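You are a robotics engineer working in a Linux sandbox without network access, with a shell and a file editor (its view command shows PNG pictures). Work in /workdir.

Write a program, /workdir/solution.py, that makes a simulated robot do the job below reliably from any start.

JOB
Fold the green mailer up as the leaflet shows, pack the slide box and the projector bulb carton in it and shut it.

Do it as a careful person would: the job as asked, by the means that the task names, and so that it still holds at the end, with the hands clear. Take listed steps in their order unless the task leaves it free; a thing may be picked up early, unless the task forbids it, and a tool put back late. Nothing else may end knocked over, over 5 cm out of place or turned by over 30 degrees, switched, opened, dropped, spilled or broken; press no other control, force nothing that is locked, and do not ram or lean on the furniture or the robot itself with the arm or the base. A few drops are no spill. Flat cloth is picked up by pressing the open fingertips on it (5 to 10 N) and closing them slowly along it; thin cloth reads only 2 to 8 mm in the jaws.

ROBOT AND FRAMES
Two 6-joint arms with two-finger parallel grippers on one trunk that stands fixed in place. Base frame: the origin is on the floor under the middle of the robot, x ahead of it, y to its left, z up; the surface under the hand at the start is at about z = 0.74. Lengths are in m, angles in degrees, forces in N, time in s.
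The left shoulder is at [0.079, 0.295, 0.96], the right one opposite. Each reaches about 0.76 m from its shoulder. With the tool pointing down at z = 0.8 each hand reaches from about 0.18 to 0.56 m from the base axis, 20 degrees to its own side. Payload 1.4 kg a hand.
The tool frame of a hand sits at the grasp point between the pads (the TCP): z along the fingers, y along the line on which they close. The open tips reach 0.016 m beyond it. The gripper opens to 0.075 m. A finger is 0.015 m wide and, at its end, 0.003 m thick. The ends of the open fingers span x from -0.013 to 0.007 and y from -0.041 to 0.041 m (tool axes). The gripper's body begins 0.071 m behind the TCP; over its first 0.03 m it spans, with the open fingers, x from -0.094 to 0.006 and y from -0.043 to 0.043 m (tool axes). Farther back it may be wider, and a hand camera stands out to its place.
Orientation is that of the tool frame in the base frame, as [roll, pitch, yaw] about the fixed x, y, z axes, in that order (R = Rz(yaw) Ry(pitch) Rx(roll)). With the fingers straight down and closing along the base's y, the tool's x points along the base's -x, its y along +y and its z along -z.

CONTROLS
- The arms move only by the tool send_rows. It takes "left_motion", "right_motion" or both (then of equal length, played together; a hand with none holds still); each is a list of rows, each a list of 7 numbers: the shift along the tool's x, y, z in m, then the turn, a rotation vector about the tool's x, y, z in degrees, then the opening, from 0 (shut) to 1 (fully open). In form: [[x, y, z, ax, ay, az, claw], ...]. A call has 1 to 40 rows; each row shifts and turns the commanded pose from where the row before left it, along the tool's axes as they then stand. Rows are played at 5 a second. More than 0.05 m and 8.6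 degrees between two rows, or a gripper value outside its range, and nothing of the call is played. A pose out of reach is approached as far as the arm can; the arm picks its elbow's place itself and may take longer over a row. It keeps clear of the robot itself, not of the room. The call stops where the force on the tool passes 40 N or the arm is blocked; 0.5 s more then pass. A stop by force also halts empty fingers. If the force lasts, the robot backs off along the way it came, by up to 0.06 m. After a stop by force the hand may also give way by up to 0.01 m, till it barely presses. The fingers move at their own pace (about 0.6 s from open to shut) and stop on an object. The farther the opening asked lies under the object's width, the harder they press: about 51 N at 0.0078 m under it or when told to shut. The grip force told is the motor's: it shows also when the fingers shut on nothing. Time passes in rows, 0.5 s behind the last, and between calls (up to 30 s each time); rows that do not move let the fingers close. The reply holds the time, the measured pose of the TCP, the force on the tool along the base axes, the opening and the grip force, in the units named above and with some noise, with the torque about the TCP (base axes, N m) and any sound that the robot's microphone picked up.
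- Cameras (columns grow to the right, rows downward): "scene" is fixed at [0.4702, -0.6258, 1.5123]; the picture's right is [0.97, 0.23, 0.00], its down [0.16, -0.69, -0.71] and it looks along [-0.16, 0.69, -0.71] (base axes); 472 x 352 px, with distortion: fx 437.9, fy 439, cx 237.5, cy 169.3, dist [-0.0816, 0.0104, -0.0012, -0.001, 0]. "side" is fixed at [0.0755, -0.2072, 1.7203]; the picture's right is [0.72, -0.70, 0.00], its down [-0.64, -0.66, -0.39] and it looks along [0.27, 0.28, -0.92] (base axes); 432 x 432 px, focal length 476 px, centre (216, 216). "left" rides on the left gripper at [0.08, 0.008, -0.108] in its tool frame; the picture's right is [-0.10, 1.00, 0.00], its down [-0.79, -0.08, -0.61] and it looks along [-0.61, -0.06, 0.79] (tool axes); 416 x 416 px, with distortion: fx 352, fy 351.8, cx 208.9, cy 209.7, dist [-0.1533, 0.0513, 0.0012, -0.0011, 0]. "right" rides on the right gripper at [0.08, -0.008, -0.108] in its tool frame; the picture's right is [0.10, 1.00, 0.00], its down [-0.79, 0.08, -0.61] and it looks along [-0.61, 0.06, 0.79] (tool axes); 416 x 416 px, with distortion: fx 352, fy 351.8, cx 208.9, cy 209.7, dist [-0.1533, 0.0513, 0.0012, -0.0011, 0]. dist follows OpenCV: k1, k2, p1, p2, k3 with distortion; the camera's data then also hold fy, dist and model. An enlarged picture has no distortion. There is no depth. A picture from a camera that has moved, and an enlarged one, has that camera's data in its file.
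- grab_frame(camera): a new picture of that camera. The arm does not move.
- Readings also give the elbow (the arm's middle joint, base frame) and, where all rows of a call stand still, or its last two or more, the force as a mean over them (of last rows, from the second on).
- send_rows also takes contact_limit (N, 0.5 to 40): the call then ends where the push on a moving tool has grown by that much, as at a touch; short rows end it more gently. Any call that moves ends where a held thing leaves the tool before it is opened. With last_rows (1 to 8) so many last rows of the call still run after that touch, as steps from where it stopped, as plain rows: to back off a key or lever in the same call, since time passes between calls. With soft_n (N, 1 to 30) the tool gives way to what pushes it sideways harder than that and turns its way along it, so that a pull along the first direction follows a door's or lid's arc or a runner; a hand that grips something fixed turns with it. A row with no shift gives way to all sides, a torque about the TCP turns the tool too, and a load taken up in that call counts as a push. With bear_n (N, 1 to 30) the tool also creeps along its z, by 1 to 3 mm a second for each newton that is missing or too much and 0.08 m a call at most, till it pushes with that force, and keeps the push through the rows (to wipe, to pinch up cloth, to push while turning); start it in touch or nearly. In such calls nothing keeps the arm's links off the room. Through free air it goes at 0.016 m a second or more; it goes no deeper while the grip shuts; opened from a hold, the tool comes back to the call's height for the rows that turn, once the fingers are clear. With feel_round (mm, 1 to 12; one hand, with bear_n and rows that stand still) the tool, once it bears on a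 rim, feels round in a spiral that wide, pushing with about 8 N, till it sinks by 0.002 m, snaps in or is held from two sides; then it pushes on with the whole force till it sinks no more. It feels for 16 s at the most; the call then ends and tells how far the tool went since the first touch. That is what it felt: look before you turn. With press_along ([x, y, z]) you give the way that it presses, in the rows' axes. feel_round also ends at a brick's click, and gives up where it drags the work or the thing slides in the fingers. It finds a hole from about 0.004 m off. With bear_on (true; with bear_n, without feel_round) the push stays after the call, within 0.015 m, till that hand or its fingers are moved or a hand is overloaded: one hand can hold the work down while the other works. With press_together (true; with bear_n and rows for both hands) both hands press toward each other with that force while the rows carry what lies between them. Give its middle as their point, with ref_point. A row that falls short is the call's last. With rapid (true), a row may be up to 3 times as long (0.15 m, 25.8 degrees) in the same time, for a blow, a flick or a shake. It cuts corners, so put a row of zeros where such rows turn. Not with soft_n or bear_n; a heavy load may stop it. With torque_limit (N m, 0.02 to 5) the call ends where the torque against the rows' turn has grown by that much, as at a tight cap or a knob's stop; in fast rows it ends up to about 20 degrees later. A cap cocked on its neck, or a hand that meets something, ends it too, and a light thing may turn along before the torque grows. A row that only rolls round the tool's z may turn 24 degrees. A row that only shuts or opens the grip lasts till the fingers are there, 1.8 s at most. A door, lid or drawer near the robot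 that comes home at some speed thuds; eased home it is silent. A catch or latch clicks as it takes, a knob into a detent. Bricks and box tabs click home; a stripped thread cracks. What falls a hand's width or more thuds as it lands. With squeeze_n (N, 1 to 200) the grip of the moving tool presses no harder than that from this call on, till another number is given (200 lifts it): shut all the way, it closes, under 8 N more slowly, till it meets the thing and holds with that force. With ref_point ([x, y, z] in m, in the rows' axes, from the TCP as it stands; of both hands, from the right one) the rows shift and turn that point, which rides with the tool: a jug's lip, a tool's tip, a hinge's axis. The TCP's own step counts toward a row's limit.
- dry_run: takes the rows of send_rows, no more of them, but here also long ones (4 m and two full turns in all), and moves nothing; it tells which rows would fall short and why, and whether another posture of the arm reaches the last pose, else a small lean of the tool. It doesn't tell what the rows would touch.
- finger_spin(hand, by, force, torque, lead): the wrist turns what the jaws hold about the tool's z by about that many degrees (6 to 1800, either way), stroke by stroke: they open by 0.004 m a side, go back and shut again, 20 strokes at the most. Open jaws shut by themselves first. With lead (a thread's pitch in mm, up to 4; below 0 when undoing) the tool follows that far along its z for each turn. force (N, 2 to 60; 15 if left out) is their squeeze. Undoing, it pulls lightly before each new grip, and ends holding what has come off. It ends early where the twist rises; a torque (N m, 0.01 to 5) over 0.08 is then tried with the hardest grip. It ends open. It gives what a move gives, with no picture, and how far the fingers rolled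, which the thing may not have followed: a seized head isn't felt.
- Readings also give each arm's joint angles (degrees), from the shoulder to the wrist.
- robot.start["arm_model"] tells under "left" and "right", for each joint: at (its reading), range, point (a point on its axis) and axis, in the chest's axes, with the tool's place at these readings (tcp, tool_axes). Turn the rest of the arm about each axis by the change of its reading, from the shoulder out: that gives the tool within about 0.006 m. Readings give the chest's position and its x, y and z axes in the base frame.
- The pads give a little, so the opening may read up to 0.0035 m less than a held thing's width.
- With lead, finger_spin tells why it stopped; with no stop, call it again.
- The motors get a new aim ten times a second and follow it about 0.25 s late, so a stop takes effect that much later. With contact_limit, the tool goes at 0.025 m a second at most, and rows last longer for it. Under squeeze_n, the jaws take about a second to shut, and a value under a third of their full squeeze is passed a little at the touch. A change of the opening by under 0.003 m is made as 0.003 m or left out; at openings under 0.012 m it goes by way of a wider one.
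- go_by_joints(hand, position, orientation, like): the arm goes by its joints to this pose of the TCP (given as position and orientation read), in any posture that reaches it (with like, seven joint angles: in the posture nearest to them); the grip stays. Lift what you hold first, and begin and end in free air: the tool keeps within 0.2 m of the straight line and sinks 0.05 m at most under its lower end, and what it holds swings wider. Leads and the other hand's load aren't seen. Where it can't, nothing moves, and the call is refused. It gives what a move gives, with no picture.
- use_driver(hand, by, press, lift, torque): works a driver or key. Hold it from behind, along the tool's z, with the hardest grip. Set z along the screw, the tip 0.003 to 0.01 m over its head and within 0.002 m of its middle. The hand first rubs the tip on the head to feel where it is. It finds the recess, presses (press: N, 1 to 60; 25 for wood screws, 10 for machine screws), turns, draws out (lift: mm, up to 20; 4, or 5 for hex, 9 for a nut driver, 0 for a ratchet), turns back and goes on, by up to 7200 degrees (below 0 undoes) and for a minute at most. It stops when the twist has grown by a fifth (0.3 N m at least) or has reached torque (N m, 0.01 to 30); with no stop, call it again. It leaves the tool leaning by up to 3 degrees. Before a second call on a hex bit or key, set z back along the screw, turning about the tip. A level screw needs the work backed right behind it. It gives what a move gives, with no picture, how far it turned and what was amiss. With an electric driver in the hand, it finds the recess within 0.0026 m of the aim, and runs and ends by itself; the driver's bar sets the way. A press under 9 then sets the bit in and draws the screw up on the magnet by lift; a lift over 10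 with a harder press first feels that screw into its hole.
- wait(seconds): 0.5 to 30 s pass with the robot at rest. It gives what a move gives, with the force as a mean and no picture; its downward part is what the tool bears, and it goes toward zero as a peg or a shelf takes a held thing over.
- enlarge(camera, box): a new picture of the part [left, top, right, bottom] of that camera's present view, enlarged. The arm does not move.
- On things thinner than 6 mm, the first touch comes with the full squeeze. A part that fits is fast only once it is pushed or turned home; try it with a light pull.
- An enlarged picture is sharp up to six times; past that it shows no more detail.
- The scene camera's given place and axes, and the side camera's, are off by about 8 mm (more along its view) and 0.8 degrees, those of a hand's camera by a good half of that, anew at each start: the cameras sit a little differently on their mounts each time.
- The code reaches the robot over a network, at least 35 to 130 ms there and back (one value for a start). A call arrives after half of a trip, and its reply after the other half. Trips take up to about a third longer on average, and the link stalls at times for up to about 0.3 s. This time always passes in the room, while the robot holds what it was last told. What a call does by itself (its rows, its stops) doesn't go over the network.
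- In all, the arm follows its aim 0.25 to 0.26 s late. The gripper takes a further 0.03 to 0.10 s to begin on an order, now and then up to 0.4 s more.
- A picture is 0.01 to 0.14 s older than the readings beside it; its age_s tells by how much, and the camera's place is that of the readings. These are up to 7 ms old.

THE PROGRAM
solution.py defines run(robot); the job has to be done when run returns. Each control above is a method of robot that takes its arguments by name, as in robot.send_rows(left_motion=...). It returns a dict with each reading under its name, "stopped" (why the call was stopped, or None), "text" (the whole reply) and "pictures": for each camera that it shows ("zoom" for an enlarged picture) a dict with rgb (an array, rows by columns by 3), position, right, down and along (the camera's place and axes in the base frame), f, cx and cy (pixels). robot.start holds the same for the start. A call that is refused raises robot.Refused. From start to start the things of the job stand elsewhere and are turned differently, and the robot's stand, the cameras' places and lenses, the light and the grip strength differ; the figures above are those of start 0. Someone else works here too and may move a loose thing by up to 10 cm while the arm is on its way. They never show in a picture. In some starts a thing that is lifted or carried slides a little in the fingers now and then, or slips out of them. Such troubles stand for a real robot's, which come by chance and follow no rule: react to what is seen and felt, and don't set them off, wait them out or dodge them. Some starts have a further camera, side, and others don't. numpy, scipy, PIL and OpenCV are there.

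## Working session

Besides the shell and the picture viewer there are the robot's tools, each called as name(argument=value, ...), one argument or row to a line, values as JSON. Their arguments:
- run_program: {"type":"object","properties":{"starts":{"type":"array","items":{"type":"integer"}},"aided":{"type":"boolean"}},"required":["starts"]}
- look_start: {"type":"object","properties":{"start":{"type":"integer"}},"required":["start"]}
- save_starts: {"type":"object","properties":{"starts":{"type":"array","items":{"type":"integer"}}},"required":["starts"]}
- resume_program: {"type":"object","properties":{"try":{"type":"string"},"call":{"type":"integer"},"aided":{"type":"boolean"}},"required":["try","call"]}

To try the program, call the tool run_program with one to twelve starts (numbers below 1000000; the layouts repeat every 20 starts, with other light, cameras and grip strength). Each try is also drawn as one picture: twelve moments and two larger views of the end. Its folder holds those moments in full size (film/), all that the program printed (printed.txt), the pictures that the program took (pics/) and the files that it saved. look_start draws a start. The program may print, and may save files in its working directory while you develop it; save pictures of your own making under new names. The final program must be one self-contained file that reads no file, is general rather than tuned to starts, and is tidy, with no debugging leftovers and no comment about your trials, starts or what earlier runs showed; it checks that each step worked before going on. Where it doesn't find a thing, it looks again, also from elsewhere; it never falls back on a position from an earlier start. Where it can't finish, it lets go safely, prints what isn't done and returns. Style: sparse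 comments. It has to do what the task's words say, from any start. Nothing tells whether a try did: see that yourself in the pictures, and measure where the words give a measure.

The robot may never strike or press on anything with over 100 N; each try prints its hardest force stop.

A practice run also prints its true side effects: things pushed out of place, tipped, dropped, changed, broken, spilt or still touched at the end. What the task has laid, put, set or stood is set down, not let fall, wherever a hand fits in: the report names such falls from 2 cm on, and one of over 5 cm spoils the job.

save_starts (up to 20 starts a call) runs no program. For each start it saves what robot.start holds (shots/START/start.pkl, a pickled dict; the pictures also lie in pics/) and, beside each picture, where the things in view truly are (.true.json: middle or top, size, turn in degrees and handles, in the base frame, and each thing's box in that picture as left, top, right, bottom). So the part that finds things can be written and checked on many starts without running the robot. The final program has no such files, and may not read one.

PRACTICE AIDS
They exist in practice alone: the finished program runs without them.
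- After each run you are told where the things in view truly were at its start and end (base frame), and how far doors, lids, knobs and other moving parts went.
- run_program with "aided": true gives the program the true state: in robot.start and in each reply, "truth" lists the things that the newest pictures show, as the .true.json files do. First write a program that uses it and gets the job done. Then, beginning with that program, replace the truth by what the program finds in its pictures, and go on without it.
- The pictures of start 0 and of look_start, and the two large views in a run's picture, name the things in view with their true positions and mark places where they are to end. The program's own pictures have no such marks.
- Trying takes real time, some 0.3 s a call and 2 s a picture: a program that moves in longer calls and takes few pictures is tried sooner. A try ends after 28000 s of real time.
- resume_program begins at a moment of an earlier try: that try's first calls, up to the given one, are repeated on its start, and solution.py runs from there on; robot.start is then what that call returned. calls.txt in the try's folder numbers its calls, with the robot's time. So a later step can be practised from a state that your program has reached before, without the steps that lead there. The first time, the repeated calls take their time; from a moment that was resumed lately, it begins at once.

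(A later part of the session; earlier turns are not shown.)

```bash
cd /workdir; mkdir -p v; python3 -c "
import pickle,cv2,numpy as np,json
for i in range(20):
    s=pickle.load(open(f'shots/{i}/start.pkl','rb'))
    t=json.load(open(f'shots/{i}/pics/000_scene.true.json'))
    d={x['name']:x for x in t['things']}
    print(i,list(s['pictures']), s['left_position'], s['right_position'])
    for n,x in d.items():
        if 'size' in x: print('    ',n,x.get('centre',x.get('top')),x['size'],x['yaw'])
s=pickle.load(open('shots/0/start.pkl','rb'))
for c in ['scene','side']:
    cv2.imwrite(f'v/{c}.png',cv2.resize(s['pictures'][c]['rgb'][:,:,::-1],None,fx=2.6,fy=2.6,interpolation=cv2.INTER_CUBIC))
"
```

```text
0 ['scene', 'right', 'left', 'side'] [0.3246, 0.2273, 1.0137] [0.2897, -0.4192, 0.9826]
     green mailer [0.27, 0.08, 0.741] [0.166, 0.103, 0.003] -87.0
     slide box [0.387, 0.28, 0.749] [0.1, 0.054, 0.019] 113.0
     green mailer inside [0.274, 0.08, 0.743] [0.122, 0.076] -87.0
     projector bulb carton [0.422, -0.182, 0.749] [0.085, 0.04, 0.019] -169.0
     cartridge fuse [0.319, -0.48, 0.761] [0.051, 0.014, 0.014] -90.0
     main plug [0.39, -0.48, 0.772] [0.043, 0.043, 0.044] -90.0
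     fuse parts board [0.3, -0.48, 0.752] [0.116, 0.25, 0.024] -90.0
1 ['scene', 'right', 'left', 'side'] [0.3623, 0.485, 0.9479] [0.3336, -0.2121, 0.9923]
     green mailer [0.289, -0.032, 0.741] [0.166, 0.103, 0.003] -78.0
     slide box [0.599, 0.169, 0.749] [0.1, 0.054, 0.019] 170.0
     green mailer inside [0.293, -0.032, 0.743] [0.122, 0.076] -78.0
     projector bulb carton [0.365, -0.361, 0.749] [0.085, 0.04, 0.019] 165.0
     steel wing nut [0.344, 0.596, 0.917] [0.035, 0.015, 0.02] -90.0
     pump strainer [0.375, 0.65, 0.904] [0.146, 0.146, 0.05] -90.0
     pump housing [0.384, 0.642, 0.869] [0.142, 0.124, 0.052] -90.0
     pump gasket [0.375, 0.65, 0.841] [0.112, 0.112, 0.003] -90.0
     pump motor [0.375, 0.65, 0.828] [0.148, 0.148, 0.175] -90.0
     worn impeller [0.27, 0.46, 0.753] [0.076, 0.076, 0.026] -90.0
     scrap tray [0.45, 0.415, 0.754] [0.125, 0.115, 0.028] -90.0
2 ['scene', 'right', 'left', 'side'] [0.2474, 0.4839, 1.0103] [0.348, -0.5033, 0.9513]
     green mailer [0.349, 0.02, 0.741] [0.166, 0.103, 0.003] -69.0
     slide box [0.473, 0.265, 0.749] [0.1, 0.054, 0.019] 4.0
     green mailer inside [0.352, 0.021, 0.743] [0.122, 0.076] -69.0
     projector bulb carton [0.544, -0.141, 0.749] [0.085, 0.04, 0.019] -157.0
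     knurled panel nut [0.31, -0.401, 0.755] [0.024, 0.024, 0.015] -90.0
     cartridge fuse [0.419, -0.43, 0.761] [0.051, 0.014, 0.014] -90.0
     fuse parts board [0.4, -0.43, 0.752] [0.116, 0.25, 0.024] -90.0
     main plug [0.49, -0.43, 0.772] [0.043, 0.043, 0.044] -90.0
     panel cover [0.308, -0.68, 0.751] [0.304, 0.132, 0.023] -90.0
     fuse panel [0.475, -0.68, 0.763] [0.304, 0.132, 0.046] -90.0
     worn impeller [0.32, 0.61, 0.753] [0.076, 0.076, 0.026] -90.0
     scrap tray [0.5, 0.565, 0.754] [0.125, 0.115, 0.028] -90.0
     pump strainer [0.425, 0.8, 0.904] [0.146, 0.146, 0.05] -90.0
     pump housing [0.434, 0.792, 0.869] [0.142, 0.124, 0.052] -90.0
3 ['scene', 'right', 'left', 'side'] [0.275, 0.4452, 0.9804] [0.2459, -0.4808, 0.9877]
     green mailer [0.31, -0.07, 0.741] [0.166, 0.103, 0.003] -66.0
     slide box [0.501, 0.238, 0.749] [0.1, 0.054, 0.019] 115.0
     green mailer inside [0.313, -0.069, 0.743] [0.122, 0.076] -66.0
     projector bulb carton [0.541, -0.211, 0.749] [0.085, 0.04, 0.019] 42.0
     knurled panel nut [0.31, -0.559, 0.755] [0.024, 0.024, 0.015] -90.0
     worn impeller [0.32, 0.51, 0.753] [0.076, 0.076, 0.026] -90.0
     cartridge fuse [0.419, -0.53, 0.761] [0.051, 0.014, 0.014] -90.0
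     fuse parts board [0.4, -0.53, 0.752] [0.116, 0.25, 0.024] -90.0
     pump housing [0.434, 0.692, 0.869] [0.142, 0.124, 0.052] -90.0
     main plug [0.49, -0.53, 0.772] [0.043, 0.043, 0.044] -90.0
     scrap tray [0.5, 0.465, 0.754] [0.125, 0.115, 0.028] -90.0
     pump gasket [0.425, 0.7, 0.841] [0.112, 0.112, 0.003] -90.0
     pump motor [0.425, 0.7, 0.828] [0.148, 0.148, 0.175] -90.0
4 ['scene', 'right', 'left', 'side'] [0.2659, 0.4606, 0.982] [0.3229, -0.5297, 0.9529]
     green mailer [0.392, -0.016, 0.741] [0.166, 0.103, 0.003] -108.0
     slide box [0.645, 0.254, 0.749] [0.1, 0.054, 0.019] 171.0
     green mailer inside [0.396, -0.017, 0.743] [0.122, 0.076] -108.0
     projector bulb carton [0.501, -0.25, 0.749] [0.085, 0.04, 0.019] 116.0
     knurled panel nut [0.31, -0.451, 0.755] [0.024, 0.024, 0.015] -90.0
     cartridge fuse [0.419, -0.48, 0.761] [0.051, 0.014, 0.014] -90.0
     fuse parts board [0.4, -0.48, 0.752] [0.116, 0.25, 0.024] -90.0
     main plug [0.49, -0.48, 0.772] [0.043, 0.043, 0.044] -90.0
     worn impeller [0.32, 0.56, 0.753] [0.076, 0.076, 0.026] -90.0
     panel cover [0.308, -0.73, 0.751] [0.304, 0.132, 0.023] -90.0
     fuse panel [0.475, -0.73, 0.763] [0.304, 0.132, 0.046] -90.0
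     pump strainer [0.425, 0.75, 0.904] [0.146, 0.146, 0.05] -90.0
     scrap tray [0.5, 0.515, 0.754] [0.125, 0.115, 0.028] -90.0
     pump housing [0.434, 0.742, 0.869] [0.142, 0.124, 0.052] -90.0
5 ['scene', 'right', 'left', 'side'] [0.2244, 0.5018, 1.0113] [0.2886, -0.4185, 0.9906]
     green mailer [0.377, 0.095, 0.741] [0.166, 0.103, 0.003] -79.0
     slide box [0.543, 0.329, 0.749] [0.1, 0.054, 0.019] -109.0
     green mailer inside [0.381, 0.096, 0.743] [0.122, 0.076] -79.0
     projector bulb carton [0.558, -0.146, 0.749] [0.085, 0.04, 0.019] 4.0
     knurled panel nut [0.31, -0.459, 0.755] [0.024, 0.024, 0.015] -90.0
     cartridge fuse [0.419, -0.43, 0.761] [0.051, 0.014, 0.014] -90.0
     fuse parts board [0.4, -0.43, 0.752] [0.116, 0.25, 0.024] -90.0
     main plug [0.49, -0.43, 0.772] [0.043, 0.043, 0.044] -90.0
     worn impeller [0.32, 0.61, 0.753] [0.076, 0.076, 0.026] -90.0
     panel cover [0.308, -0.68, 0.751] [0.304, 0.132, 0.023] -90.0
     pump strainer [0.425, 0.8, 0.904] [0.146, 0.146, 0.05] -90.0
     pump housing [0.434, 0.792, 0.869] [0.142, 0.124, 0.052] -90.0
     scrap tray [0.5, 0.565, 0.754] [0.125, 0.115, 0.028] -90.0
6 ['scene', 'right', 'left', 'side'] [0.2968, 0.4094, 0.9884] [0.2723, 0.0127, 0.9516]
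     green mailer [0.283, 0.184, 0.741] [0.166, 0.103, 0.003] -124.0
     slide box [0.484, 0.311, 0.749] [0.1, 0.054, 0.019] 95.0
     green mailer inside [0.287, 0.181, 0.743] [0.122, 0.076] -124.0
     projector bulb carton [0.302, -0.078, 0.749] [0.085, 0.04, 0.019] -52.0
7 ['scene', 'right', 'left', 'side'] [0.303, 0.5549, 0.9515] [0.3477, -0.4939, 0.9506]
     green mailer [0.281, 0.054, 0.741] [0.166, 0.103, 0.003] -128.0
     slide box [0.606, 0.294, 0.749] [0.1, 0.054, 0.019] -17.0
     green mailer inside [0.284, 0.051, 0.743] [0.122, 0.076] -128.0
     projector bulb carton [0.473, -0.245, 0.749] [0.085, 0.04, 0.019] -37.0
     cartridge fuse [0.321, -0.48, 0.761] [0.051, 0.014, 0.014] -90.0
     main plug [0.44, -0.48, 0.772] [0.043, 0.043, 0.044] -90.0
     fuse parts board [0.35, -0.48, 0.752] [0.116, 0.25, 0.024] -90.0
     worn impeller [0.27, 0.56, 0.753] [0.076, 0.076, 0.026] -90.0
     knurled panel nut [0.26, -0.451, 0.755] [0.024, 0.024, 0.015] -90.0
     pump strainer [0.375, 0.75, 0.904] [0.146, 0.146, 0.05] -90.0
     pump housing [0.384, 0.742, 0.869] [0.142, 0.124, 0.052] -90.0
     pump gasket [0.375, 0.75, 0.841] [0.112, 0.112, 0.003] -90.0
     scrap tray [0.45, 0.515, 0.754] [0.125, 0.115, 0.028] -90.0
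     pump motor [0.375, 0.75, 0.828] [0.148, 0.148, 0.175] -90.0
8 ['scene', 'right', 'left', 'side'] [0.3501, 0.1813, 0.9517] [0.35, -0.4962, 0.9506]
     green mailer [0.279, -0.001, 0.741] [0.166, 0.103, 0.003] -83.0
     slide box [0.383, 0.339, 0.749] [0.1, 0.054, 0.019] -109.0
     green mailer inside [0.283, 0.0, 0.743] [0.122, 0.076] -83.0
     projector bulb carton [0.42, -0.165, 0.749] [0.085, 0.04, 0.019] -68.0
     main plug [0.39, -0.38, 0.772] [0.043, 0.043, 0.044] -90.0
     cartridge fuse [0.271, -0.38, 0.761] [0.051, 0.014, 0.014] -90.0
     fuse parts board [0.3, -0.38, 0.752] [0.116, 0.25, 0.024] -90.0
     fuse panel [0.375, -0.63, 0.763] [0.304, 0.132, 0.046] -90.0
     knurled panel nut [0.21, -0.351, 0.755] [0.024, 0.024, 0.015] -90.0
9 ['scene', 'right', 'left', 'side'] [0.2497, 0.4755, 1.0034] [0.3421, -0.5079, 0.9531]
     green mailer [0.37, 0.002, 0.741] [0.166, 0.103, 0.003] -107.0
     slide box [0.516, 0.308, 0.749] [0.1, 0.054, 0.019] -102.0
     green mailer inside [0.374, 0.001, 0.743] [0.122, 0.076] -107.0
     projector bulb carton [0.555, -0.176, 0.749] [0.085, 0.04, 0.019] -148.0
     knurled panel nut [0.31, -0.351, 0.755] [0.024, 0.024, 0.015] -90.0
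     cartridge fuse [0.419, -0.38, 0.761] [0.051, 0.014, 0.014] -90.0
     panel cover [0.308, -0.63, 0.751] [0.304, 0.132, 0.023] -90.0
     fuse parts board [0.4, -0.38, 0.752] [0.116, 0.25, 0.024] -90.0
     main plug [0.49, -0.38, 0.772] [0.043, 0.043, 0.044] -90.0
     fuse panel [0.475, -0.63, 0.763] [0.304, 0.132, 0.046] -90.0
     worn impeller [0.32, 0.66, 0.753] [0.076, 0.076, 0.026] -90.0
     fuse panel leaflet [0.689, -0.63, 0.873] [0.42, 0.193, 0.265] -90.0
     scrap tray [0.5, 0.615, 0.754] [0.125, 0.115, 0.028] -90.0
10 ['scene', 'right', 'left', 'side'] [0.3474, 0.4996, 0.9526] [0.3077, -0.5497, 0.9518]
     green mailer [0.383, -0.015, 0.741] [0.166, 0.103, 0.003] -104.0
     slide box [0.535, 0.141, 0.749] [0.1, 0.054, 0.019] -19.0
     green mailer inside [0.387, -0.016, 0.743] [0.122, 0.076] -104.0
     projector bulb carton [0.511, -0.297, 0.749] [0.085, 0.04, 0.019] 53.0
     steel wing nut [0.444, 0.646, 0.917] [0.035, 0.015, 0.02] -90.0
     knurled panel nut [0.36, -0.501, 0.755] [0.024, 0.024, 0.015] -90.0
     worn impeller [0.37, 0.51, 0.753] [0.076, 0.076, 0.026] -90.0
     cartridge fuse [0.469, -0.53, 0.761] [0.051, 0.014, 0.014] -90.0
     pump strainer [0.475, 0.7, 0.904] [0.146, 0.146, 0.05] -90.0
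     pump housing [0.484, 0.692, 0.869] [0.142, 0.124, 0.052] -90.0
     fuse parts board [0.45, -0.53, 0.752] [0.116, 0.25, 0.024] -90.0
     pump gasket [0.475, 0.7, 0.841] [0.112, 0.112, 0.003] -90.0
     pump motor [0.475, 0.7, 0.828] [0.148, 0.148, 0.175] -90.0
     scrap tray [0.55, 0.465, 0.754] [0.125, 0.115, 0.028] -90.0
11 ['scene', 'right', 'left', 'side'] [0.3496, 0.4952, 0.9514] [0.3024, -0.5537, 0.9528]
     green mailer [0.34, -0.076, 0.741] [0.166, 0.103, 0.003] -68.0
     slide box [0.517, 0.194, 0.749] [0.1, 0.054, 0.019] 38.0
     green mailer inside [0.344, -0.074, 0.743] [0.122, 0.076] -68.0
     projector bulb carton [0.588, -0.203, 0.749] [0.085, 0.04, 0.019] -11.0
     steel wing nut [0.487, 0.7, 0.917] [0.035, 0.015, 0.02] -90.0
     knurled panel nut [0.31, -0.501, 0.755] [0.024, 0.024, 0.015] -90.0
     cartridge fuse [0.419, -0.53, 0.761] [0.051, 0.014, 0.014] -90.0
     worn impeller [0.32, 0.51, 0.753] [0.076, 0.076, 0.026] -90.0
     pump strainer [0.425, 0.7, 0.904] [0.146, 0.146, 0.05] -90.0
     pump housing [0.434, 0.692, 0.869] [0.142, 0.124, 0.052] -90.0
     fuse parts board [0.4, -0.53, 0.752] [0.116, 0.25, 0.024] -90.0
     pump gasket [0.425, 0.7, 0.841] [0.112, 0.112, 0.003] -90.0
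     scrap tray [0.5, 0.465, 0.754] [0.125, 0.115, 0.028] -90.0
12 ['scene', 'right', 'left', 'side'] [0.3314, 0.5204, 0.9523] [0.3616, -0.1592, 0.9517]
     green mailer [0.323, 0.011, 0.741] [0.166, 0.103, 0.003] -102.0
     slide box [0.522, 0.168, 0.749] [0.1, 0.054, 0.019] -6.0
     green mailer inside [0.327, 0.01, 0.743] [0.122, 0.076] -102.0
     projector bulb carton [0.497, -0.241, 0.749] [0.085, 0.04, 0.019] 120.0
     pump housing [0.384, 0.692, 0.869] [0.142, 0.124, 0.052] -90.0
     worn impeller [0.27, 0.51, 0.753] [0.076, 0.076, 0.026] -90.0
     pump gasket [0.375, 0.7, 0.841] [0.112, 0.112, 0.003] -90.0
     scrap tray [0.45, 0.465, 0.754] [0.125, 0.115, 0.028] -90.0
     pump motor [0.375, 0.7, 0.828] [0.148, 0.148, 0.175] -90.0
13 ['scene', 'right', 'left', 'side'] [0.3089, 0.5479, 0.952] [0.3194, -0.1028, 0.9512]
     green mailer [0.3, 0.042, 0.741] [0.166, 0.103, 0.003] -92.0
     slide box [0.473, 0.268, 0.749] [0.1, 0.054, 0.019] 179.0
     green mailer inside [0.304, 0.041, 0.743] [0.122, 0.076] -92.0
     projector bulb carton [0.524, -0.243, 0.749] [0.085, 0.04, 0.019] 118.0
     worn impeller [0.27, 0.61, 0.753] [0.076, 0.076, 0.026] -90.0
     scrap tray [0.45, 0.565, 0.754] [0.125, 0.115, 0.028] -90.0
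     pump motor [0.375, 0.8, 0.828] [0.148, 0.148, 0.175] -90.0
14 ['scene', 'right', 'left', 'side'] [0.3299, 0.2166, 0.9515] [0.2719, -0.0206, 0.9513]
     green mailer [0.294, 0.06, 0.741] [0.166, 0.103, 0.003] -89.0
     slide box [0.56, 0.434, 0.749] [0.1, 0.054, 0.019] 132.0
     green mailer inside [0.298, 0.06, 0.743] [0.122, 0.076] -89.0
     projector bulb carton [0.462, -0.129, 0.749] [0.085, 0.04, 0.019] -60.0
15 ['scene', 'right', 'left', 'side'] [0.2493, 0.4778, 1.015] [0.2717, -0.4473, 0.9715]
     green mailer [0.316, 0.019, 0.741] [0.166, 0.103, 0.003] -95.0
     slide box [0.566, 0.312, 0.749] [0.1, 0.054, 0.019] 92.0
     green mailer inside [0.32, 0.019, 0.743] [0.122, 0.076] -95.0
     projector bulb carton [0.577, -0.217, 0.749] [0.085, 0.04, 0.019] 15.0
     knurled panel nut [0.31, -0.401, 0.755] [0.024, 0.024, 0.015] -90.0
     cartridge fuse [0.419, -0.43, 0.761] [0.051, 0.014, 0.014] -90.0
     fuse parts board [0.4, -0.43, 0.752] [0.116, 0.25, 0.024] -90.0
     main plug [0.49, -0.43, 0.772] [0.043, 0.043, 0.044] -90.0
     worn impeller [0.32, 0.61, 0.753] [0.076, 0.076, 0.026] -90.0
     panel cover [0.308, -0.68, 0.751] [0.304, 0.132, 0.023] -90.0
     scrap tray [0.5, 0.565, 0.754] [0.125, 0.115, 0.028] -90.0
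     fuse panel [0.475, -0.68, 0.763] [0.304, 0.132, 0.046] -90.0
     pump strainer [0.425, 0.8, 0.904] [0.146, 0.146, 0.05] -90.0
16 ['scene', 'right', 'left', 'side'] [0.2622, 0.4682, 1.0191] [0.308, -0.1304, 0.9518]
     green mailer [0.414, -0.036, 0.741] [0.166, 0.103, 0.003] -57.0
     slide box [0.598, 0.247, 0.749] [0.1, 0.054, 0.019] -161.0
     green mailer inside [0.417, -0.034, 0.743] [0.122, 0.076] -57.0
     projector bulb carton [0.622, -0.124, 0.749] [0.085, 0.04, 0.019] -128.0
     steel wing nut [0.444, 0.646, 0.917] [0.035, 0.015, 0.02] -90.0
     worn impeller [0.37, 0.51, 0.753] [0.076, 0.076, 0.026] -90.0
17 ['scene', 'right', 'left', 'side'] [0.3206, 0.3418, 0.9511] [0.2721, 0.0124, 0.9519]
     green mailer [0.283, 0.124, 0.741] [0.166, 0.103, 0.003] -66.0
     slide box [0.388, 0.392, 0.749] [0.1, 0.054, 0.019] -74.0
     green mailer inside [0.286, 0.125, 0.743] [0.122, 0.076] -66.0
     projector bulb carton [0.385, -0.162, 0.749] [0.085, 0.04, 0.019] 47.0
18 ['scene', 'right', 'left', 'side'] [0.3667, 0.4663, 0.9488] [0.2254, -0.5016, 0.9979]
     green mailer [0.336, -0.103, 0.741] [0.166, 0.103, 0.003] -91.0
     slide box [0.49, 0.253, 0.749] [0.1, 0.054, 0.019] -8.0
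     green mailer inside [0.34, -0.103, 0.743] [0.122, 0.076] -91.0
     projector bulb carton [0.543, -0.367, 0.749] [0.085, 0.04, 0.019] -74.0
     pump strainer [0.375, 0.65, 0.904] [0.146, 0.146, 0.05] -90.0
     pump housing [0.384, 0.642, 0.869] [0.142, 0.124, 0.052] -90.0
     pump gasket [0.375, 0.65, 0.841] [0.112, 0.112, 0.003] -90.0
     scrap tray [0.45, 0.415, 0.754] [0.125, 0.115, 0.028] -90.0
     worn impeller [0.27, 0.46, 0.753] [0.076, 0.076, 0.026] -90.0
     pump motor [0.375, 0.65, 0.828] [0.148, 0.148, 0.175] -90.0
     knurled panel nut [0.26, -0.609, 0.755] [0.024, 0.024, 0.015] -90.0
     cartridge fuse [0.369, -0.58, 0.761] [0.051, 0.014, 0.014] -90.0
     fuse parts board [0.35, -0.58, 0.752] [0.116, 0.25, 0.024] -90.0
     main plug [0.44, -0.58, 0.772] [0.043, 0.043, 0.044] -90.0
19 ['scene', 'right', 'left', 'side'] [0.3112, 0.1208, 0.9517] [0.3094, -0.5495, 0.9526]
     green mailer [0.247, -0.025, 0.741] [0.166, 0.103, 0.003] -65.0
     slide box [0.377, 0.215, 0.749] [0.1, 0.054, 0.019] -173.0
     green mailer inside [0.251, -0.024, 0.743] [0.122, 0.076] -65.0
     projector bulb carton [0.482, -0.277, 0.749] [0.085, 0.04, 0.019] -90.0
     cartridge fuse [0.271, -0.53, 0.761] [0.051, 0.014, 0.014] -90.0
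     main plug [0.39, -0.53, 0.772] [0.043, 0.043, 0.044] -90.0
     fuse parts board [0.3, -0.53, 0.752] [0.116, 0.25, 0.024] -90.0
     knurled panel nut [0.21, -0.501, 0.755] [0.024, 0.024, 0.015] -90.0
```

View /workdir/v/scene.png

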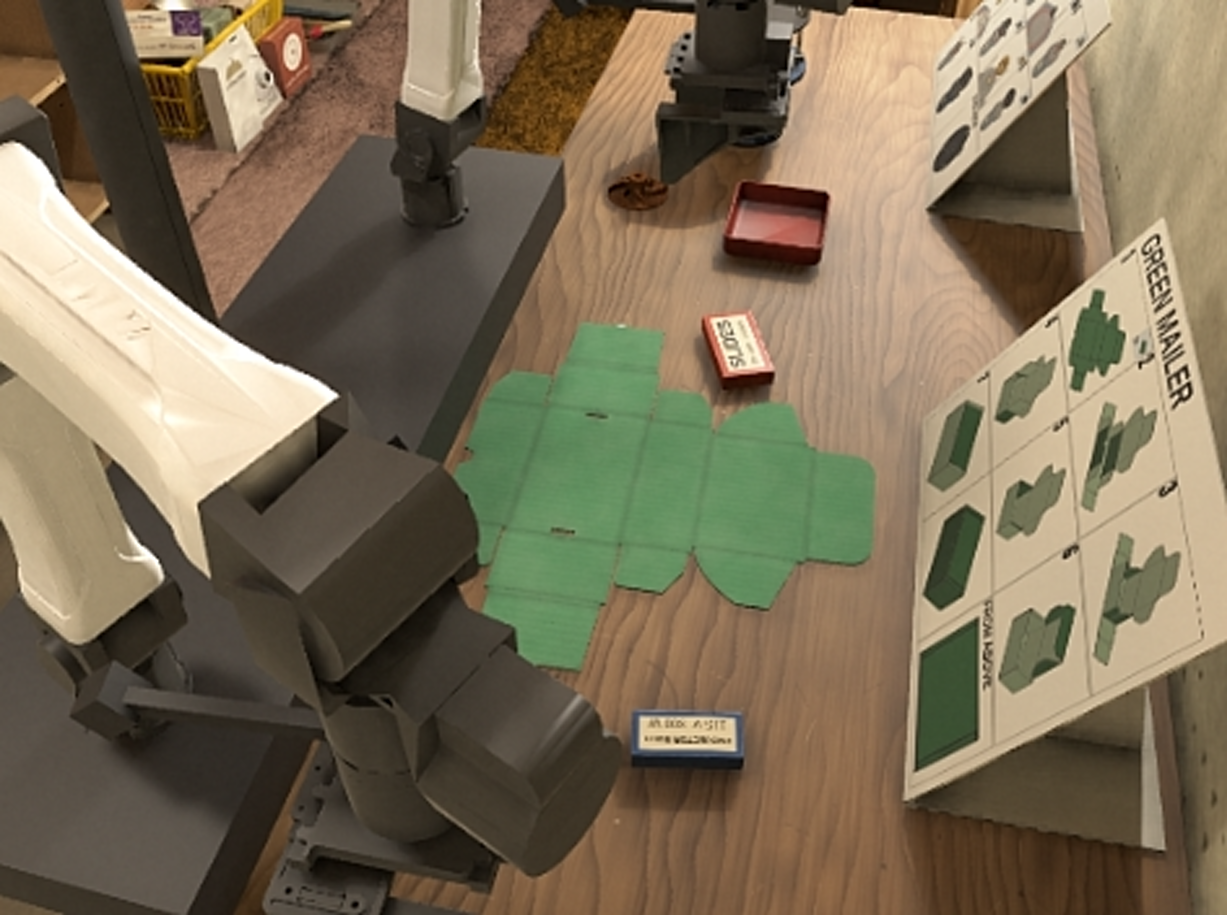

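View /workdir/v/side.png

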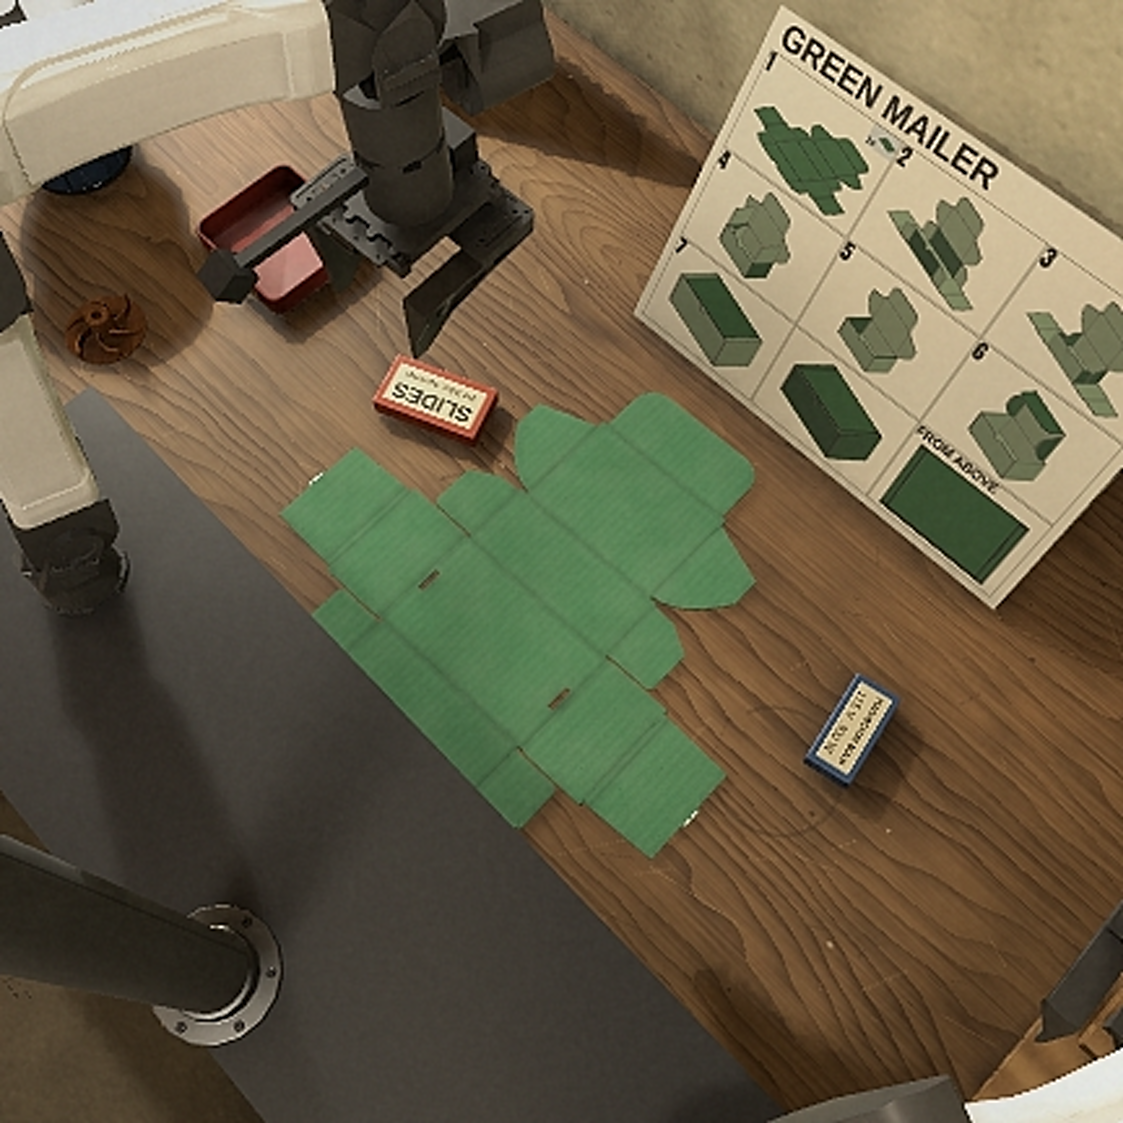

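```bash
cd /workdir; cat > solution.py <<'E'
import json
def run(robot):
    print(json.dumps(robot.start.get('truth')))
    print([m for m in dir(robot) if not m.startswith('_')])
    for box in ([240,0,432,240],[275,15,350,90],[330,55,395,125],[370,90,432,165],[255,55,325,125],[305,90,375,160],[360,125,425,195],[240,90,310,160],[285,125,355,195],[330,160,400,235],
                [100,140,300,340],[100,160,190,250],[190,250,290,340],[190,140,300,250]):
        r=robot.enlarge(camera='side',box=box)
        print(r['text'])
        print({k:(v if k!='rgb' else v.shape) for k,v in r['pictures']['zoom'].items()})
    r=robot.enlarge(camera='scene',box=[160,110,350,270])
    r=robot.enlarge(camera='scene',box=[165,135,245,225])
E
```

```text
(no output)
```

run_program(
  starts=[0],
  aided=true,
)

```text
start 0: the program ran to its end; ended at 2 s after 16 calls; force stops 0; side effects: none; picture: runs/002_start0/film.png
truly, at the start (base frame, m): green mailer middle [0.27, 0.08, 0.741], turned -87.0 degrees; slide box middle [0.387, 0.28, 0.749], turned 113.0 degrees; green mailer inside top [0.274, 0.08, 0.743], turned -87.0 degrees; projector bulb carton middle [0.422, -0.182, 0.749], turned -169.0 degrees; cartridge fuse middle [0.271, -0.48, 0.761], turned -90.0 degrees; cartridge fuse middle [0.319, -0.48, 0.761], turned -90.0 degrees; main plug middle [0.39, -0.48, 0.772], turned -90.0 degrees; fuse parts board middle [0.3, -0.48, 0.752], turned -90.0 degrees; green mailer left back ear middle [0.348, 0.186, 0.741], turned to 0.0 degrees (shut 90.0, open 0.0); green mailer left wall top middle [0.264, 0.231, 0.741], turned to -0.0 degrees (shut 90.0, open 0.0); green mailer left outer wall middle [0.265, 0.196, 0.741], turned to -0.0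 degrees (shut 90.0, open 0.0); green mailer left inner wall middle [0.262, 0.266, 0.741], turned to -0.0 degrees (shut 90.0, open 0.0); green mailer left lid wing middle [0.432, 0.183, 0.741], turned to 0.0 degrees (shut 90.0, open 0.0); green mailer back wall middle [0.354, 0.083, 0.741], turned to -0.0 degrees (shut 90.0, open 0.0); green mailer left front ear middle [0.183, 0.179, 0.741], turned to -0.0 degrees (shut 90.0, open 0.0); green mailer lid middle [0.437, 0.087, 0.741], turned to -0.0 degrees (shut 90.0, open 0.0)
truly, at the end (base frame, m): green mailer middle [0.27, 0.08, 0.741], turned -87.0 degrees; slide box middle [0.387, 0.28, 0.749], turned 113.0 degrees; green mailer inside top [0.274, 0.08, 0.743], turned -87.0 degrees; projector bulb carton middle [0.422, -0.182, 0.749], turned -169.0 degrees; cartridge fuse middle [0.271, -0.48, 0.761], turned -90.0 degrees; cartridge fuse middle [0.319, -0.48, 0.761], turned -90.0 degrees; main plug middle [0.39, -0.48, 0.772], turned -90.0 degrees; fuse parts board middle [0.3, -0.48, 0.752], turned -90.0 degrees; green mailer left back ear middle [0.348, 0.186, 0.741], turned to 0.0 degrees (shut 90.0, open 0.0); green mailer left wall top middle [0.264, 0.231, 0.741], turned to -0.0 degrees (shut 90.0, open 0.0); green mailer left outer wall middle [0.265, 0.196, 0.741], turned to -0.0 degrees (shut 90.0, open 0.0); green mailer left inner wall middle [0.262, 0.266, 0.741], turned to -0.0 degrees (shut 90.0, open 0.0); green mailer left lid wing middle [0.432, 0.183, 0.741], turned to 0.0 degrees (shut 90.0, open 0.0); green mailer back wall middle [0.354, 0.083, 0.741], turned to -0.0 degrees (shut 90.0, open 0.0); green mailer left front ear middle [0.183, 0.179, 0.741], turned to -0.0 degrees (shut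 90.0, open 0.0); green mailer lid middle [0.437, 0.087, 0.741], turned to -0.0 degrees (shut 90.0, open 0.0)
truly, parts that move: green mailer left back ear turns from 90 (shut) to 0 (open) degrees: 0 at the start, 0 to 0 on the way, 0 at the end; green mailer left wall top turns from 90 (shut) to 0 (open) degrees: -0 at the start, -0 to -0 on the way, -0 at the end; green mailer left outer wall turns from 90 (shut) to 0 (open) degrees: -0 at the start, -0 to -0 on the way, -0 at the end; green mailer left inner wall turns from 90 (shut) to 0 (open) degrees: -0 at the start, -0 to -0 on the way, -0 at the end; green mailer left lid wing turns from 90 (shut) to 0 (open) degrees: 0 at the start, 0 to 0 on the way, 0 at the end; green mailer back wall turns from 90 (shut) to 0 (open) degrees: -0 at the start, -0 to -0 on the way, -0 at the end; green mailer left front ear turns from 90 (shut) to 0 (open) degrees: -0 at the start, -0 to -0 on the way, -0 at the end; green mailer lid turns from 90 (shut) to 0 (open) degrees: -0 at the start, -0 to -0 on the way, -0 at the end
': 777.6, 'age_s': 0.03, 'rgb': (432, 432, 3)}
6.17 times; it has an f, cx and cy of its own
{'position': array([ 0.0755, -0.2072,  1.7203]), 'right': array([ 0.7176, -0.6964,  0.    ]), 'down': array([-0.6407, -0.6603, -0.3918]), 'along': array([ 0.2729,  0.2812, -0.92  ]), 'f': 2939.2, 'cx': -873.3, 'cy': 561.6, 'age_s': 0.031, 'rgb': (432, 432, 3)}
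6.17 times; it has an f, cx and cy of its own
{'position': array([ 0.0755, -0.2072,  1.7203]), 'right': array([ 0.7176, -0.6964,  0.    ]), 'down': array([-0.6407, -0.6603, -0.3918]), 'along': array([ 0.2729,  0.2812, -0.92  ]), 'f': 2939.2, 'cx': -148.1, 'cy': 777.6, 'age_s': 0.054, 'rgb': (432, 432, 3)}
6.17 times; it has an f, cx and cy of its own
{'position': array([ 0.0755, -0.2072,  1.7203]), 'right': array([ 0.7176, -0.6964,  0.    ]), 'down': array([-0.6407, -0.6603, -0.3918]), 'along': array([ 0.2729,  0.2812, -0.92  ]), 'f': 2939.2, 'cx': -425.8, 'cy': 561.6, 'age_s': 0.045, 'rgb': (432, 432, 3)}
5.76 times; it has an f, cx and cy of its own
{'position': array([ 0.0755, -0.2072,  1.7203]), 'right': array([ 0.7176, -0.6964,  0.    ]), 'down': array([-0.6407, -0.6603, -0.3918]), 'along': array([ 0.2729,  0.2812, -0.92  ]), 'f': 2743.3, 'cx': -642.2, 'cy': 322.6, 'age_s': 0.022, 'rgb': (432, 432, 3)}
2.16 times; it has an f, cx and cy of its own
{'position': array([ 0.0755, -0.2072,  1.7203]), 'right': array([ 0.7176, -0.6964,  0.    ]), 'down': array([-0.6407, -0.6603, -0.3918]), 'along': array([ 0.2729,  0.2812, -0.92  ]), 'f': 1028.7, 'cx': 250.6, 'cy': 164.2, 'age_s': 0.052, 'rgb': (432, 432, 3)}
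4.80 times; it has an f, cx and cy of its own
{'position': array([ 0.0755, -0.2072,  1.7203]), 'right': array([ 0.7176, -0.6964,  0.    ]), 'down': array([-0.6407, -0.6603, -0.3918]), 'along': array([ 0.2729,  0.2812, -0.92  ]), 'f': 2286.1, 'cx': 556.8, 'cy': 268.8, 'age_s': 0.043, 'rgb': (432, 432, 3)}
4.32 times; it has an f, cx and cy of its own
{'position': array([ 0.0755, -0.2072,  1.7203]), 'right': array([ 0.7176, -0.6964,  0.    ]), 'down': array([-0.6407, -0.6603, -0.3918]), 'along': array([ 0.2729,  0.2812, -0.92  ]), 'f': 2057.5, 'cx': 112.3, 'cy': -125.3, 'age_s': 0.053, 'rgb': (432, 432, 3)}
3.93 times; it has an f, cx and cy of its own
{'position': array([ 0.0755, -0.2072,  1.7203]), 'right': array([ 0.7176, -0.6964,  0.    ]), 'down': array([-0.6407, -0.6603, -0.3918]), 'along': array([ 0.2729,  0.2812, -0.92  ]), 'f': 1870.4, 'cx': 102.1, 'cy': 298.5, 'age_s': 0.041, 'rgb': (432, 432, 3)}
```

```bash
cd /workdir; ls runs/002_start0 runs/002_start0/*/; head -c 1500 runs/002_start0/calls.txt; sed -n 2p runs/002_start0/printed.txt; cat > mont.py <<'E'
import sys,cv2,numpy as np
def mont(files,out,cols=3,size=None,label=True):
    ims=[cv2.imread(f) if isinstance(f,str) else f for f in files]
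    if size:
        ims=[cv2.resize(i,None,fx=size/max(i.shape[:2]),fy=size/max(i.shape[:2]),interpolation=cv2.INTER_CUBIC if size>max(i.shape[:2]) else cv2.INTER_AREA) for i in ims]
    h=max(i.shape[0] for i in ims);w=max(i.shape[1] for i in ims)
    rows=(len(ims)+cols-1)//cols
    M=np.zeros((rows*h,cols*w,3),np.uint8)
    for k,i in enumerate(ims):
        r,c=divmod(k,cols);M[r*h:r*h+i.shape[0],c*w:c*w+i.shape[1]]=i
        if label and isinstance(files[k],str): cv2.putText(M,files[k].split('/')[-1][:-4],(c*w+3,r*h+13),0,.45,(0,255,255),1)
    cv2.imwrite(out,M)
if __name__=='__main__':
    mont(sys.argv[4:],sys.argv[1],int(sys.argv[2]),int(sys.argv[3]) or None)
E
python3 mont.py v/a.png 3 0 $(ls runs/002_start0/pics/*zoom*.png | sed -n 2,10p); python3 mont.py v/b.png 3 0 $(ls runs/002_start0/pics/*zoom*.png | sed -n 11,16p)
```

```text
runs/002_start0:
calls.txt
film
film.png
pics
printed.txt
solution.py

runs/002_start0/film/:
00_0s.png
01_0s.png
02_0s.png
03_0s.png
04_0s.png
05_0s.png
06_2s.png
07_2s.png
08_2s.png
09_2s.png
10_2s.png
11_2s.png

runs/002_start0/pics/:
000_left.json
000_left.png
000_right.json
000_right.png
000_scene.json
000_scene.png
000_side.json
000_side.png
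001_zoom.json
001_zoom.png
002_zoom.json
002_zoom.png
003_zoom.json
003_zoom.png
004_zoom.json
004_zoom.png
005_zoom.json
005_zoom.png
006_zoom.json
006_zoom.png
007_zoom.json
007_zoom.png
008_zoom.json
008_zoom.png
009_zoom.json
009_zoom.png
010_zoom.json
010_zoom.png
011_zoom.json
011_zoom.png
012_zoom.json
012_zoom.png
013_zoom.json
013_zoom.png
014_zoom.json
014_zoom.png
015_zoom.json
015_zoom.png
016_zoom.json
016_zoom.png
1 0.1 s enlarge
2 0.2 s enlarge
3 0.3 s enlarge
4 0.4 s enlarge
5 0.5 s enlarge
6 0.6 s enlarge
7 0.7 s enlarge
8 0.7 s enlarge
9 0.8 s enlarge
10 0.9 s enlarge
11 1.1 s enlarge
12 1.2 s enlarge
13 1.3 s enlarge
14 1.4 s enlarge
15 1.5 s enlarge
16 1.6 s enlarge
['Refused', 'start']
```

View /workdir/v/a.png

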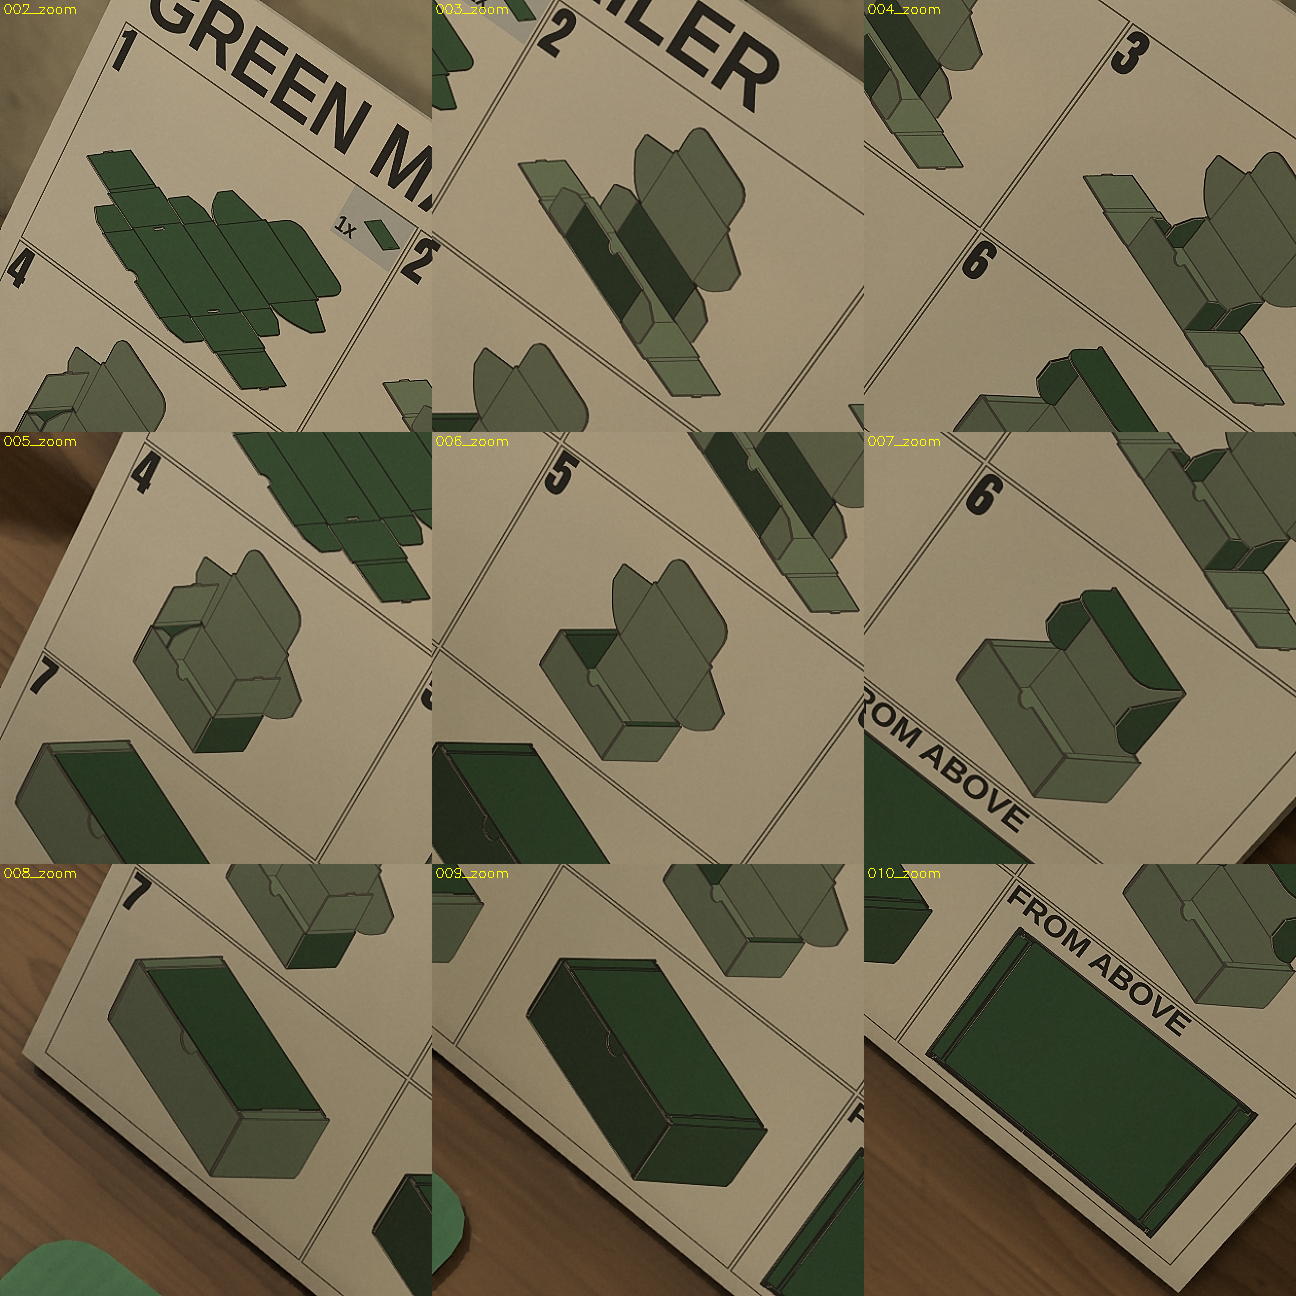

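View /workdir/v/b.png

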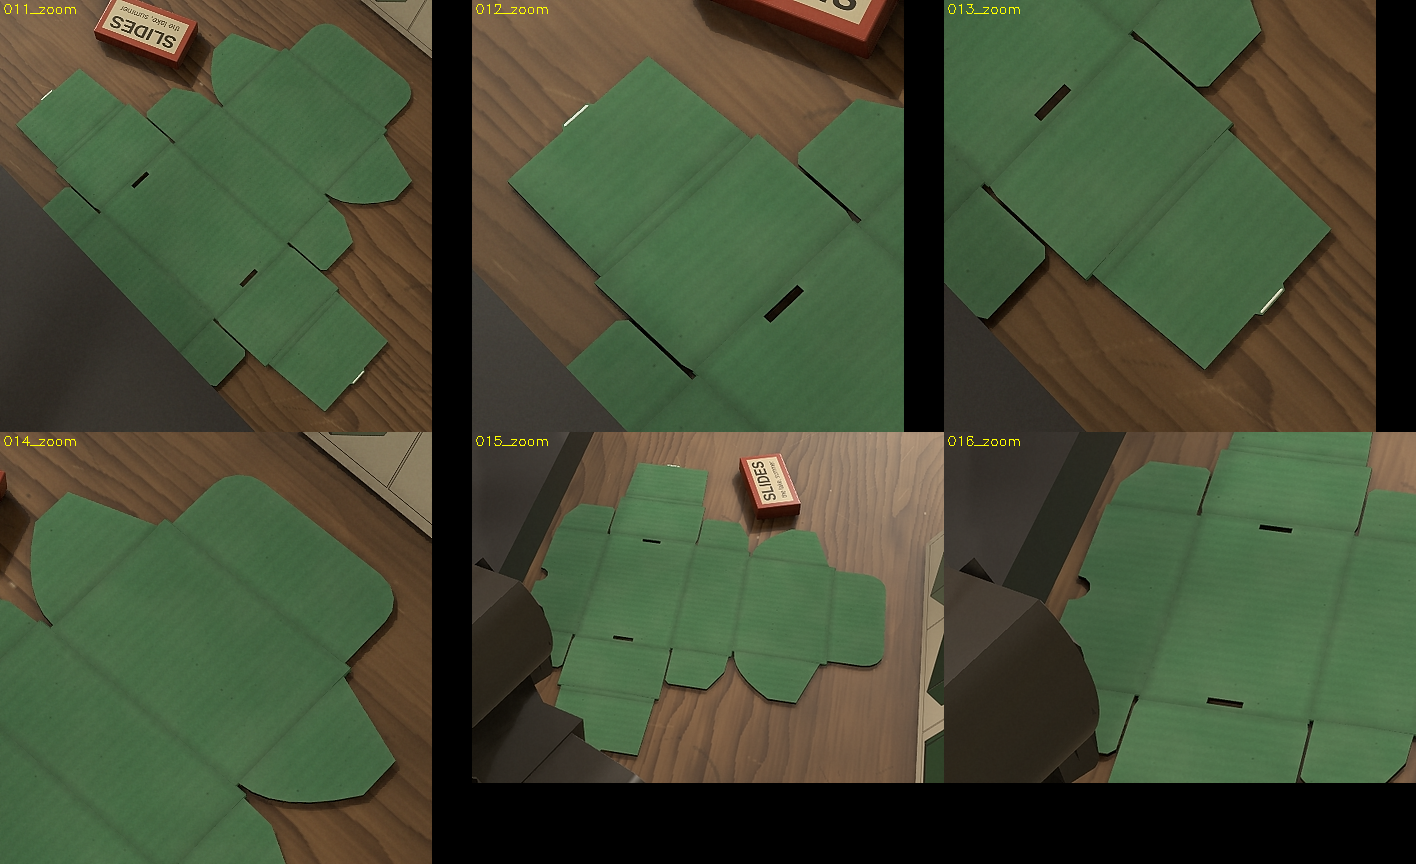

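```bash
cd /workdir; pip list 2>/dev/null | head -30; which gcc g++ cc; python3 -c "
import json,glob,numpy as np,collections
D=collections.defaultdict(list)
for i in range(20):
  for c in ['scene','side','left','right']:
    t=json.load(open(f'shots/{i}/pics/000_{c}.true.json'))
    d={x['name']:x for x in t['things']}
    if 'green mailer' not in d: continue
    m=d['green mailer']; 
    ax=[x['axis'] for n,x in d.items() if n.startswith('green mailer') and 'axis' in x]
    a=np.radians(m['yaw']+90); R=np.array([[np.cos(a),np.sin(a)],[-np.sin(a),np.cos(a)]])
    for n,x in d.items():
      if n.startswith('green mailer') and 'pivot' in x:
        f=lambda p:R@(np.array(p[:2])-m['centre'][:2])
        D[n].append(np.r_[f(x['centre']),f(x['pivot']),f(x['handles'][0]) if 'handles' in x else [0,0],R@x['axis'][:2]]*1000)
    break
for n in sorted(D): print(n,len(D[n]),np.round(np.mean(D[n],0),1))
"
```

```text
green mailer back wall 9 [ 8.4200e+01 -1.0000e-01  5.1500e+01 -1.0000e-01  0.0000e+00  0.0000e+00
 -1.6000e+00 -1.0008e+03]
green mailer front wall 4 [-8.3900e+01 -5.0000e-01 -5.1900e+01 -4.0000e-01  0.0000e+00  0.0000e+00
 -1.4000e+00  1.0008e+03]
green mailer left back ear 5 [ 82.7 102.4  84.9  79.7  78.9 119.2 999.7  -2.2]
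green mailer left front ear 4 [ -82.8  102.6  -84.7   79.6  -79.   119.4 1001.6   -1.6]
green mailer left inner wall 6 [-0.000e+00  1.869e+02  1.000e-01  1.553e+02  3.000e-01  2.112e+02
  9.993e+02 -1.300e+00]
green mailer left lid wing 4 [166.3  95.3 165.   71.6 175.8 119.5 999.6  -3.4]
green mailer left outer wall 7 [-0.0000e+00  1.1570e+02 -1.0000e-01  8.3200e+01  0.0000e+00  0.0000e+00
  1.0005e+03 -1.0000e+00]
green mailer left wall top 7 [ 0.0000e+00  1.5170e+02 -1.0000e-01  1.4800e+02  0.0000e+00  0.0000e+00
  1.0005e+03 -1.0000e+00]
green mailer lid 4 [ 1.6670e+02 -7.0000e-01  1.1670e+02 -5.0000e-01  0.0000e+00  0.0000e+00
 -5.4000e+00 -1.0012e+03]
green mailer right back ear 7 [ 8.250e+01 -1.026e+02  8.480e+01 -8.010e+01  7.880e+01 -1.195e+02
 -1.001e+03  6.000e-01]
green mailer right front ear 7 [-8.250e+01 -1.030e+02 -8.460e+01 -8.040e+01 -7.850e+01 -1.199e+02
 -1.001e+03  6.000e-01]
green mailer right inner wall 10 [-1.0000e-01 -1.8690e+02 -2.0000e-01 -1.5510e+02 -1.0000e-01 -2.1120e+02
 -1.0009e+03  1.5000e+00]
green mailer right lid wing 3 [  165.9   -96.    164.9   -72.5   175.7  -120.2 -1001.4     2.3]
green mailer right outer wall 7 [-0.000e+00 -1.161e+02  1.000e-01 -8.350e+01  0.000e+00  0.000e+00
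 -1.001e+03  6.000e-01]
green mailer right wall top 7 [-0.000e+00 -1.519e+02  2.000e-01 -1.486e+02  0.000e+00  0.000e+00
 -1.001e+03  6.000e-01]which: no gcc in (/usr/local/sbin:/usr/local/bin:/usr/sbin:/usr/bin:/sbin:/bin)
which: no g++ in (/usr/local/sbin:/usr/local/bin:/usr/sbin:/usr/bin:/sbin:/bin)
which: no cc in (/usr/local/sbin:/usr/local/bin:/usr/sbin:/usr/bin:/sbin:/bin)
```

```bash
cd /workdir; cat > solution.py <<'E'
import json,time
def run(robot):
    t=time.time()
    r=robot.send_rows(left_motion=[[0,0,0.01,0,0,0,1]]*3,right_motion=[[0,0,-0.01,0,0,0,1]]*3)
    print(r['text']); print(list(r), list(r['pictures']), [x['name'] for x in r.get('truth',[])] if isinstance(r.get('truth'),list) else r.get('truth'),time.time()-t)
    for k in range(4):
        t=time.time()
        r=robot.send_rows(left_motion=[[0,0,0.0,0,0,0,1]]*2)
        print(r['time'],r['left_position'],r['left_orientation'],r['right_position'],time.time()-t)
    for k in range(6):
        r=robot.send_rows(left_motion=[[0,0,0.002,0,0,0,1]])
        print(r['time'],r['left_position'],r['left_orientation'],r['left_contact_force'])
    for k in range(6):
        r=robot.send_rows(left_motion=[[0.002,0,0.0,0,0,0,1]])
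        print(r['time'],r['left_position'],r['left_orientation'],r['left_contact_force'])
    t=time.time()
    r=robot.grab_frame(camera='left'); print(list(r),r['text'],time.time()-t)
    print(r.get('truth'))
    r=robot.dry_run(left_motion=[[-0.5,0,0,0,0,0,1]]); print(r)
    r=robot.wait(seconds=0.5); print(list(r), list(r['pictures']))
E
```

```text
(no output)
```

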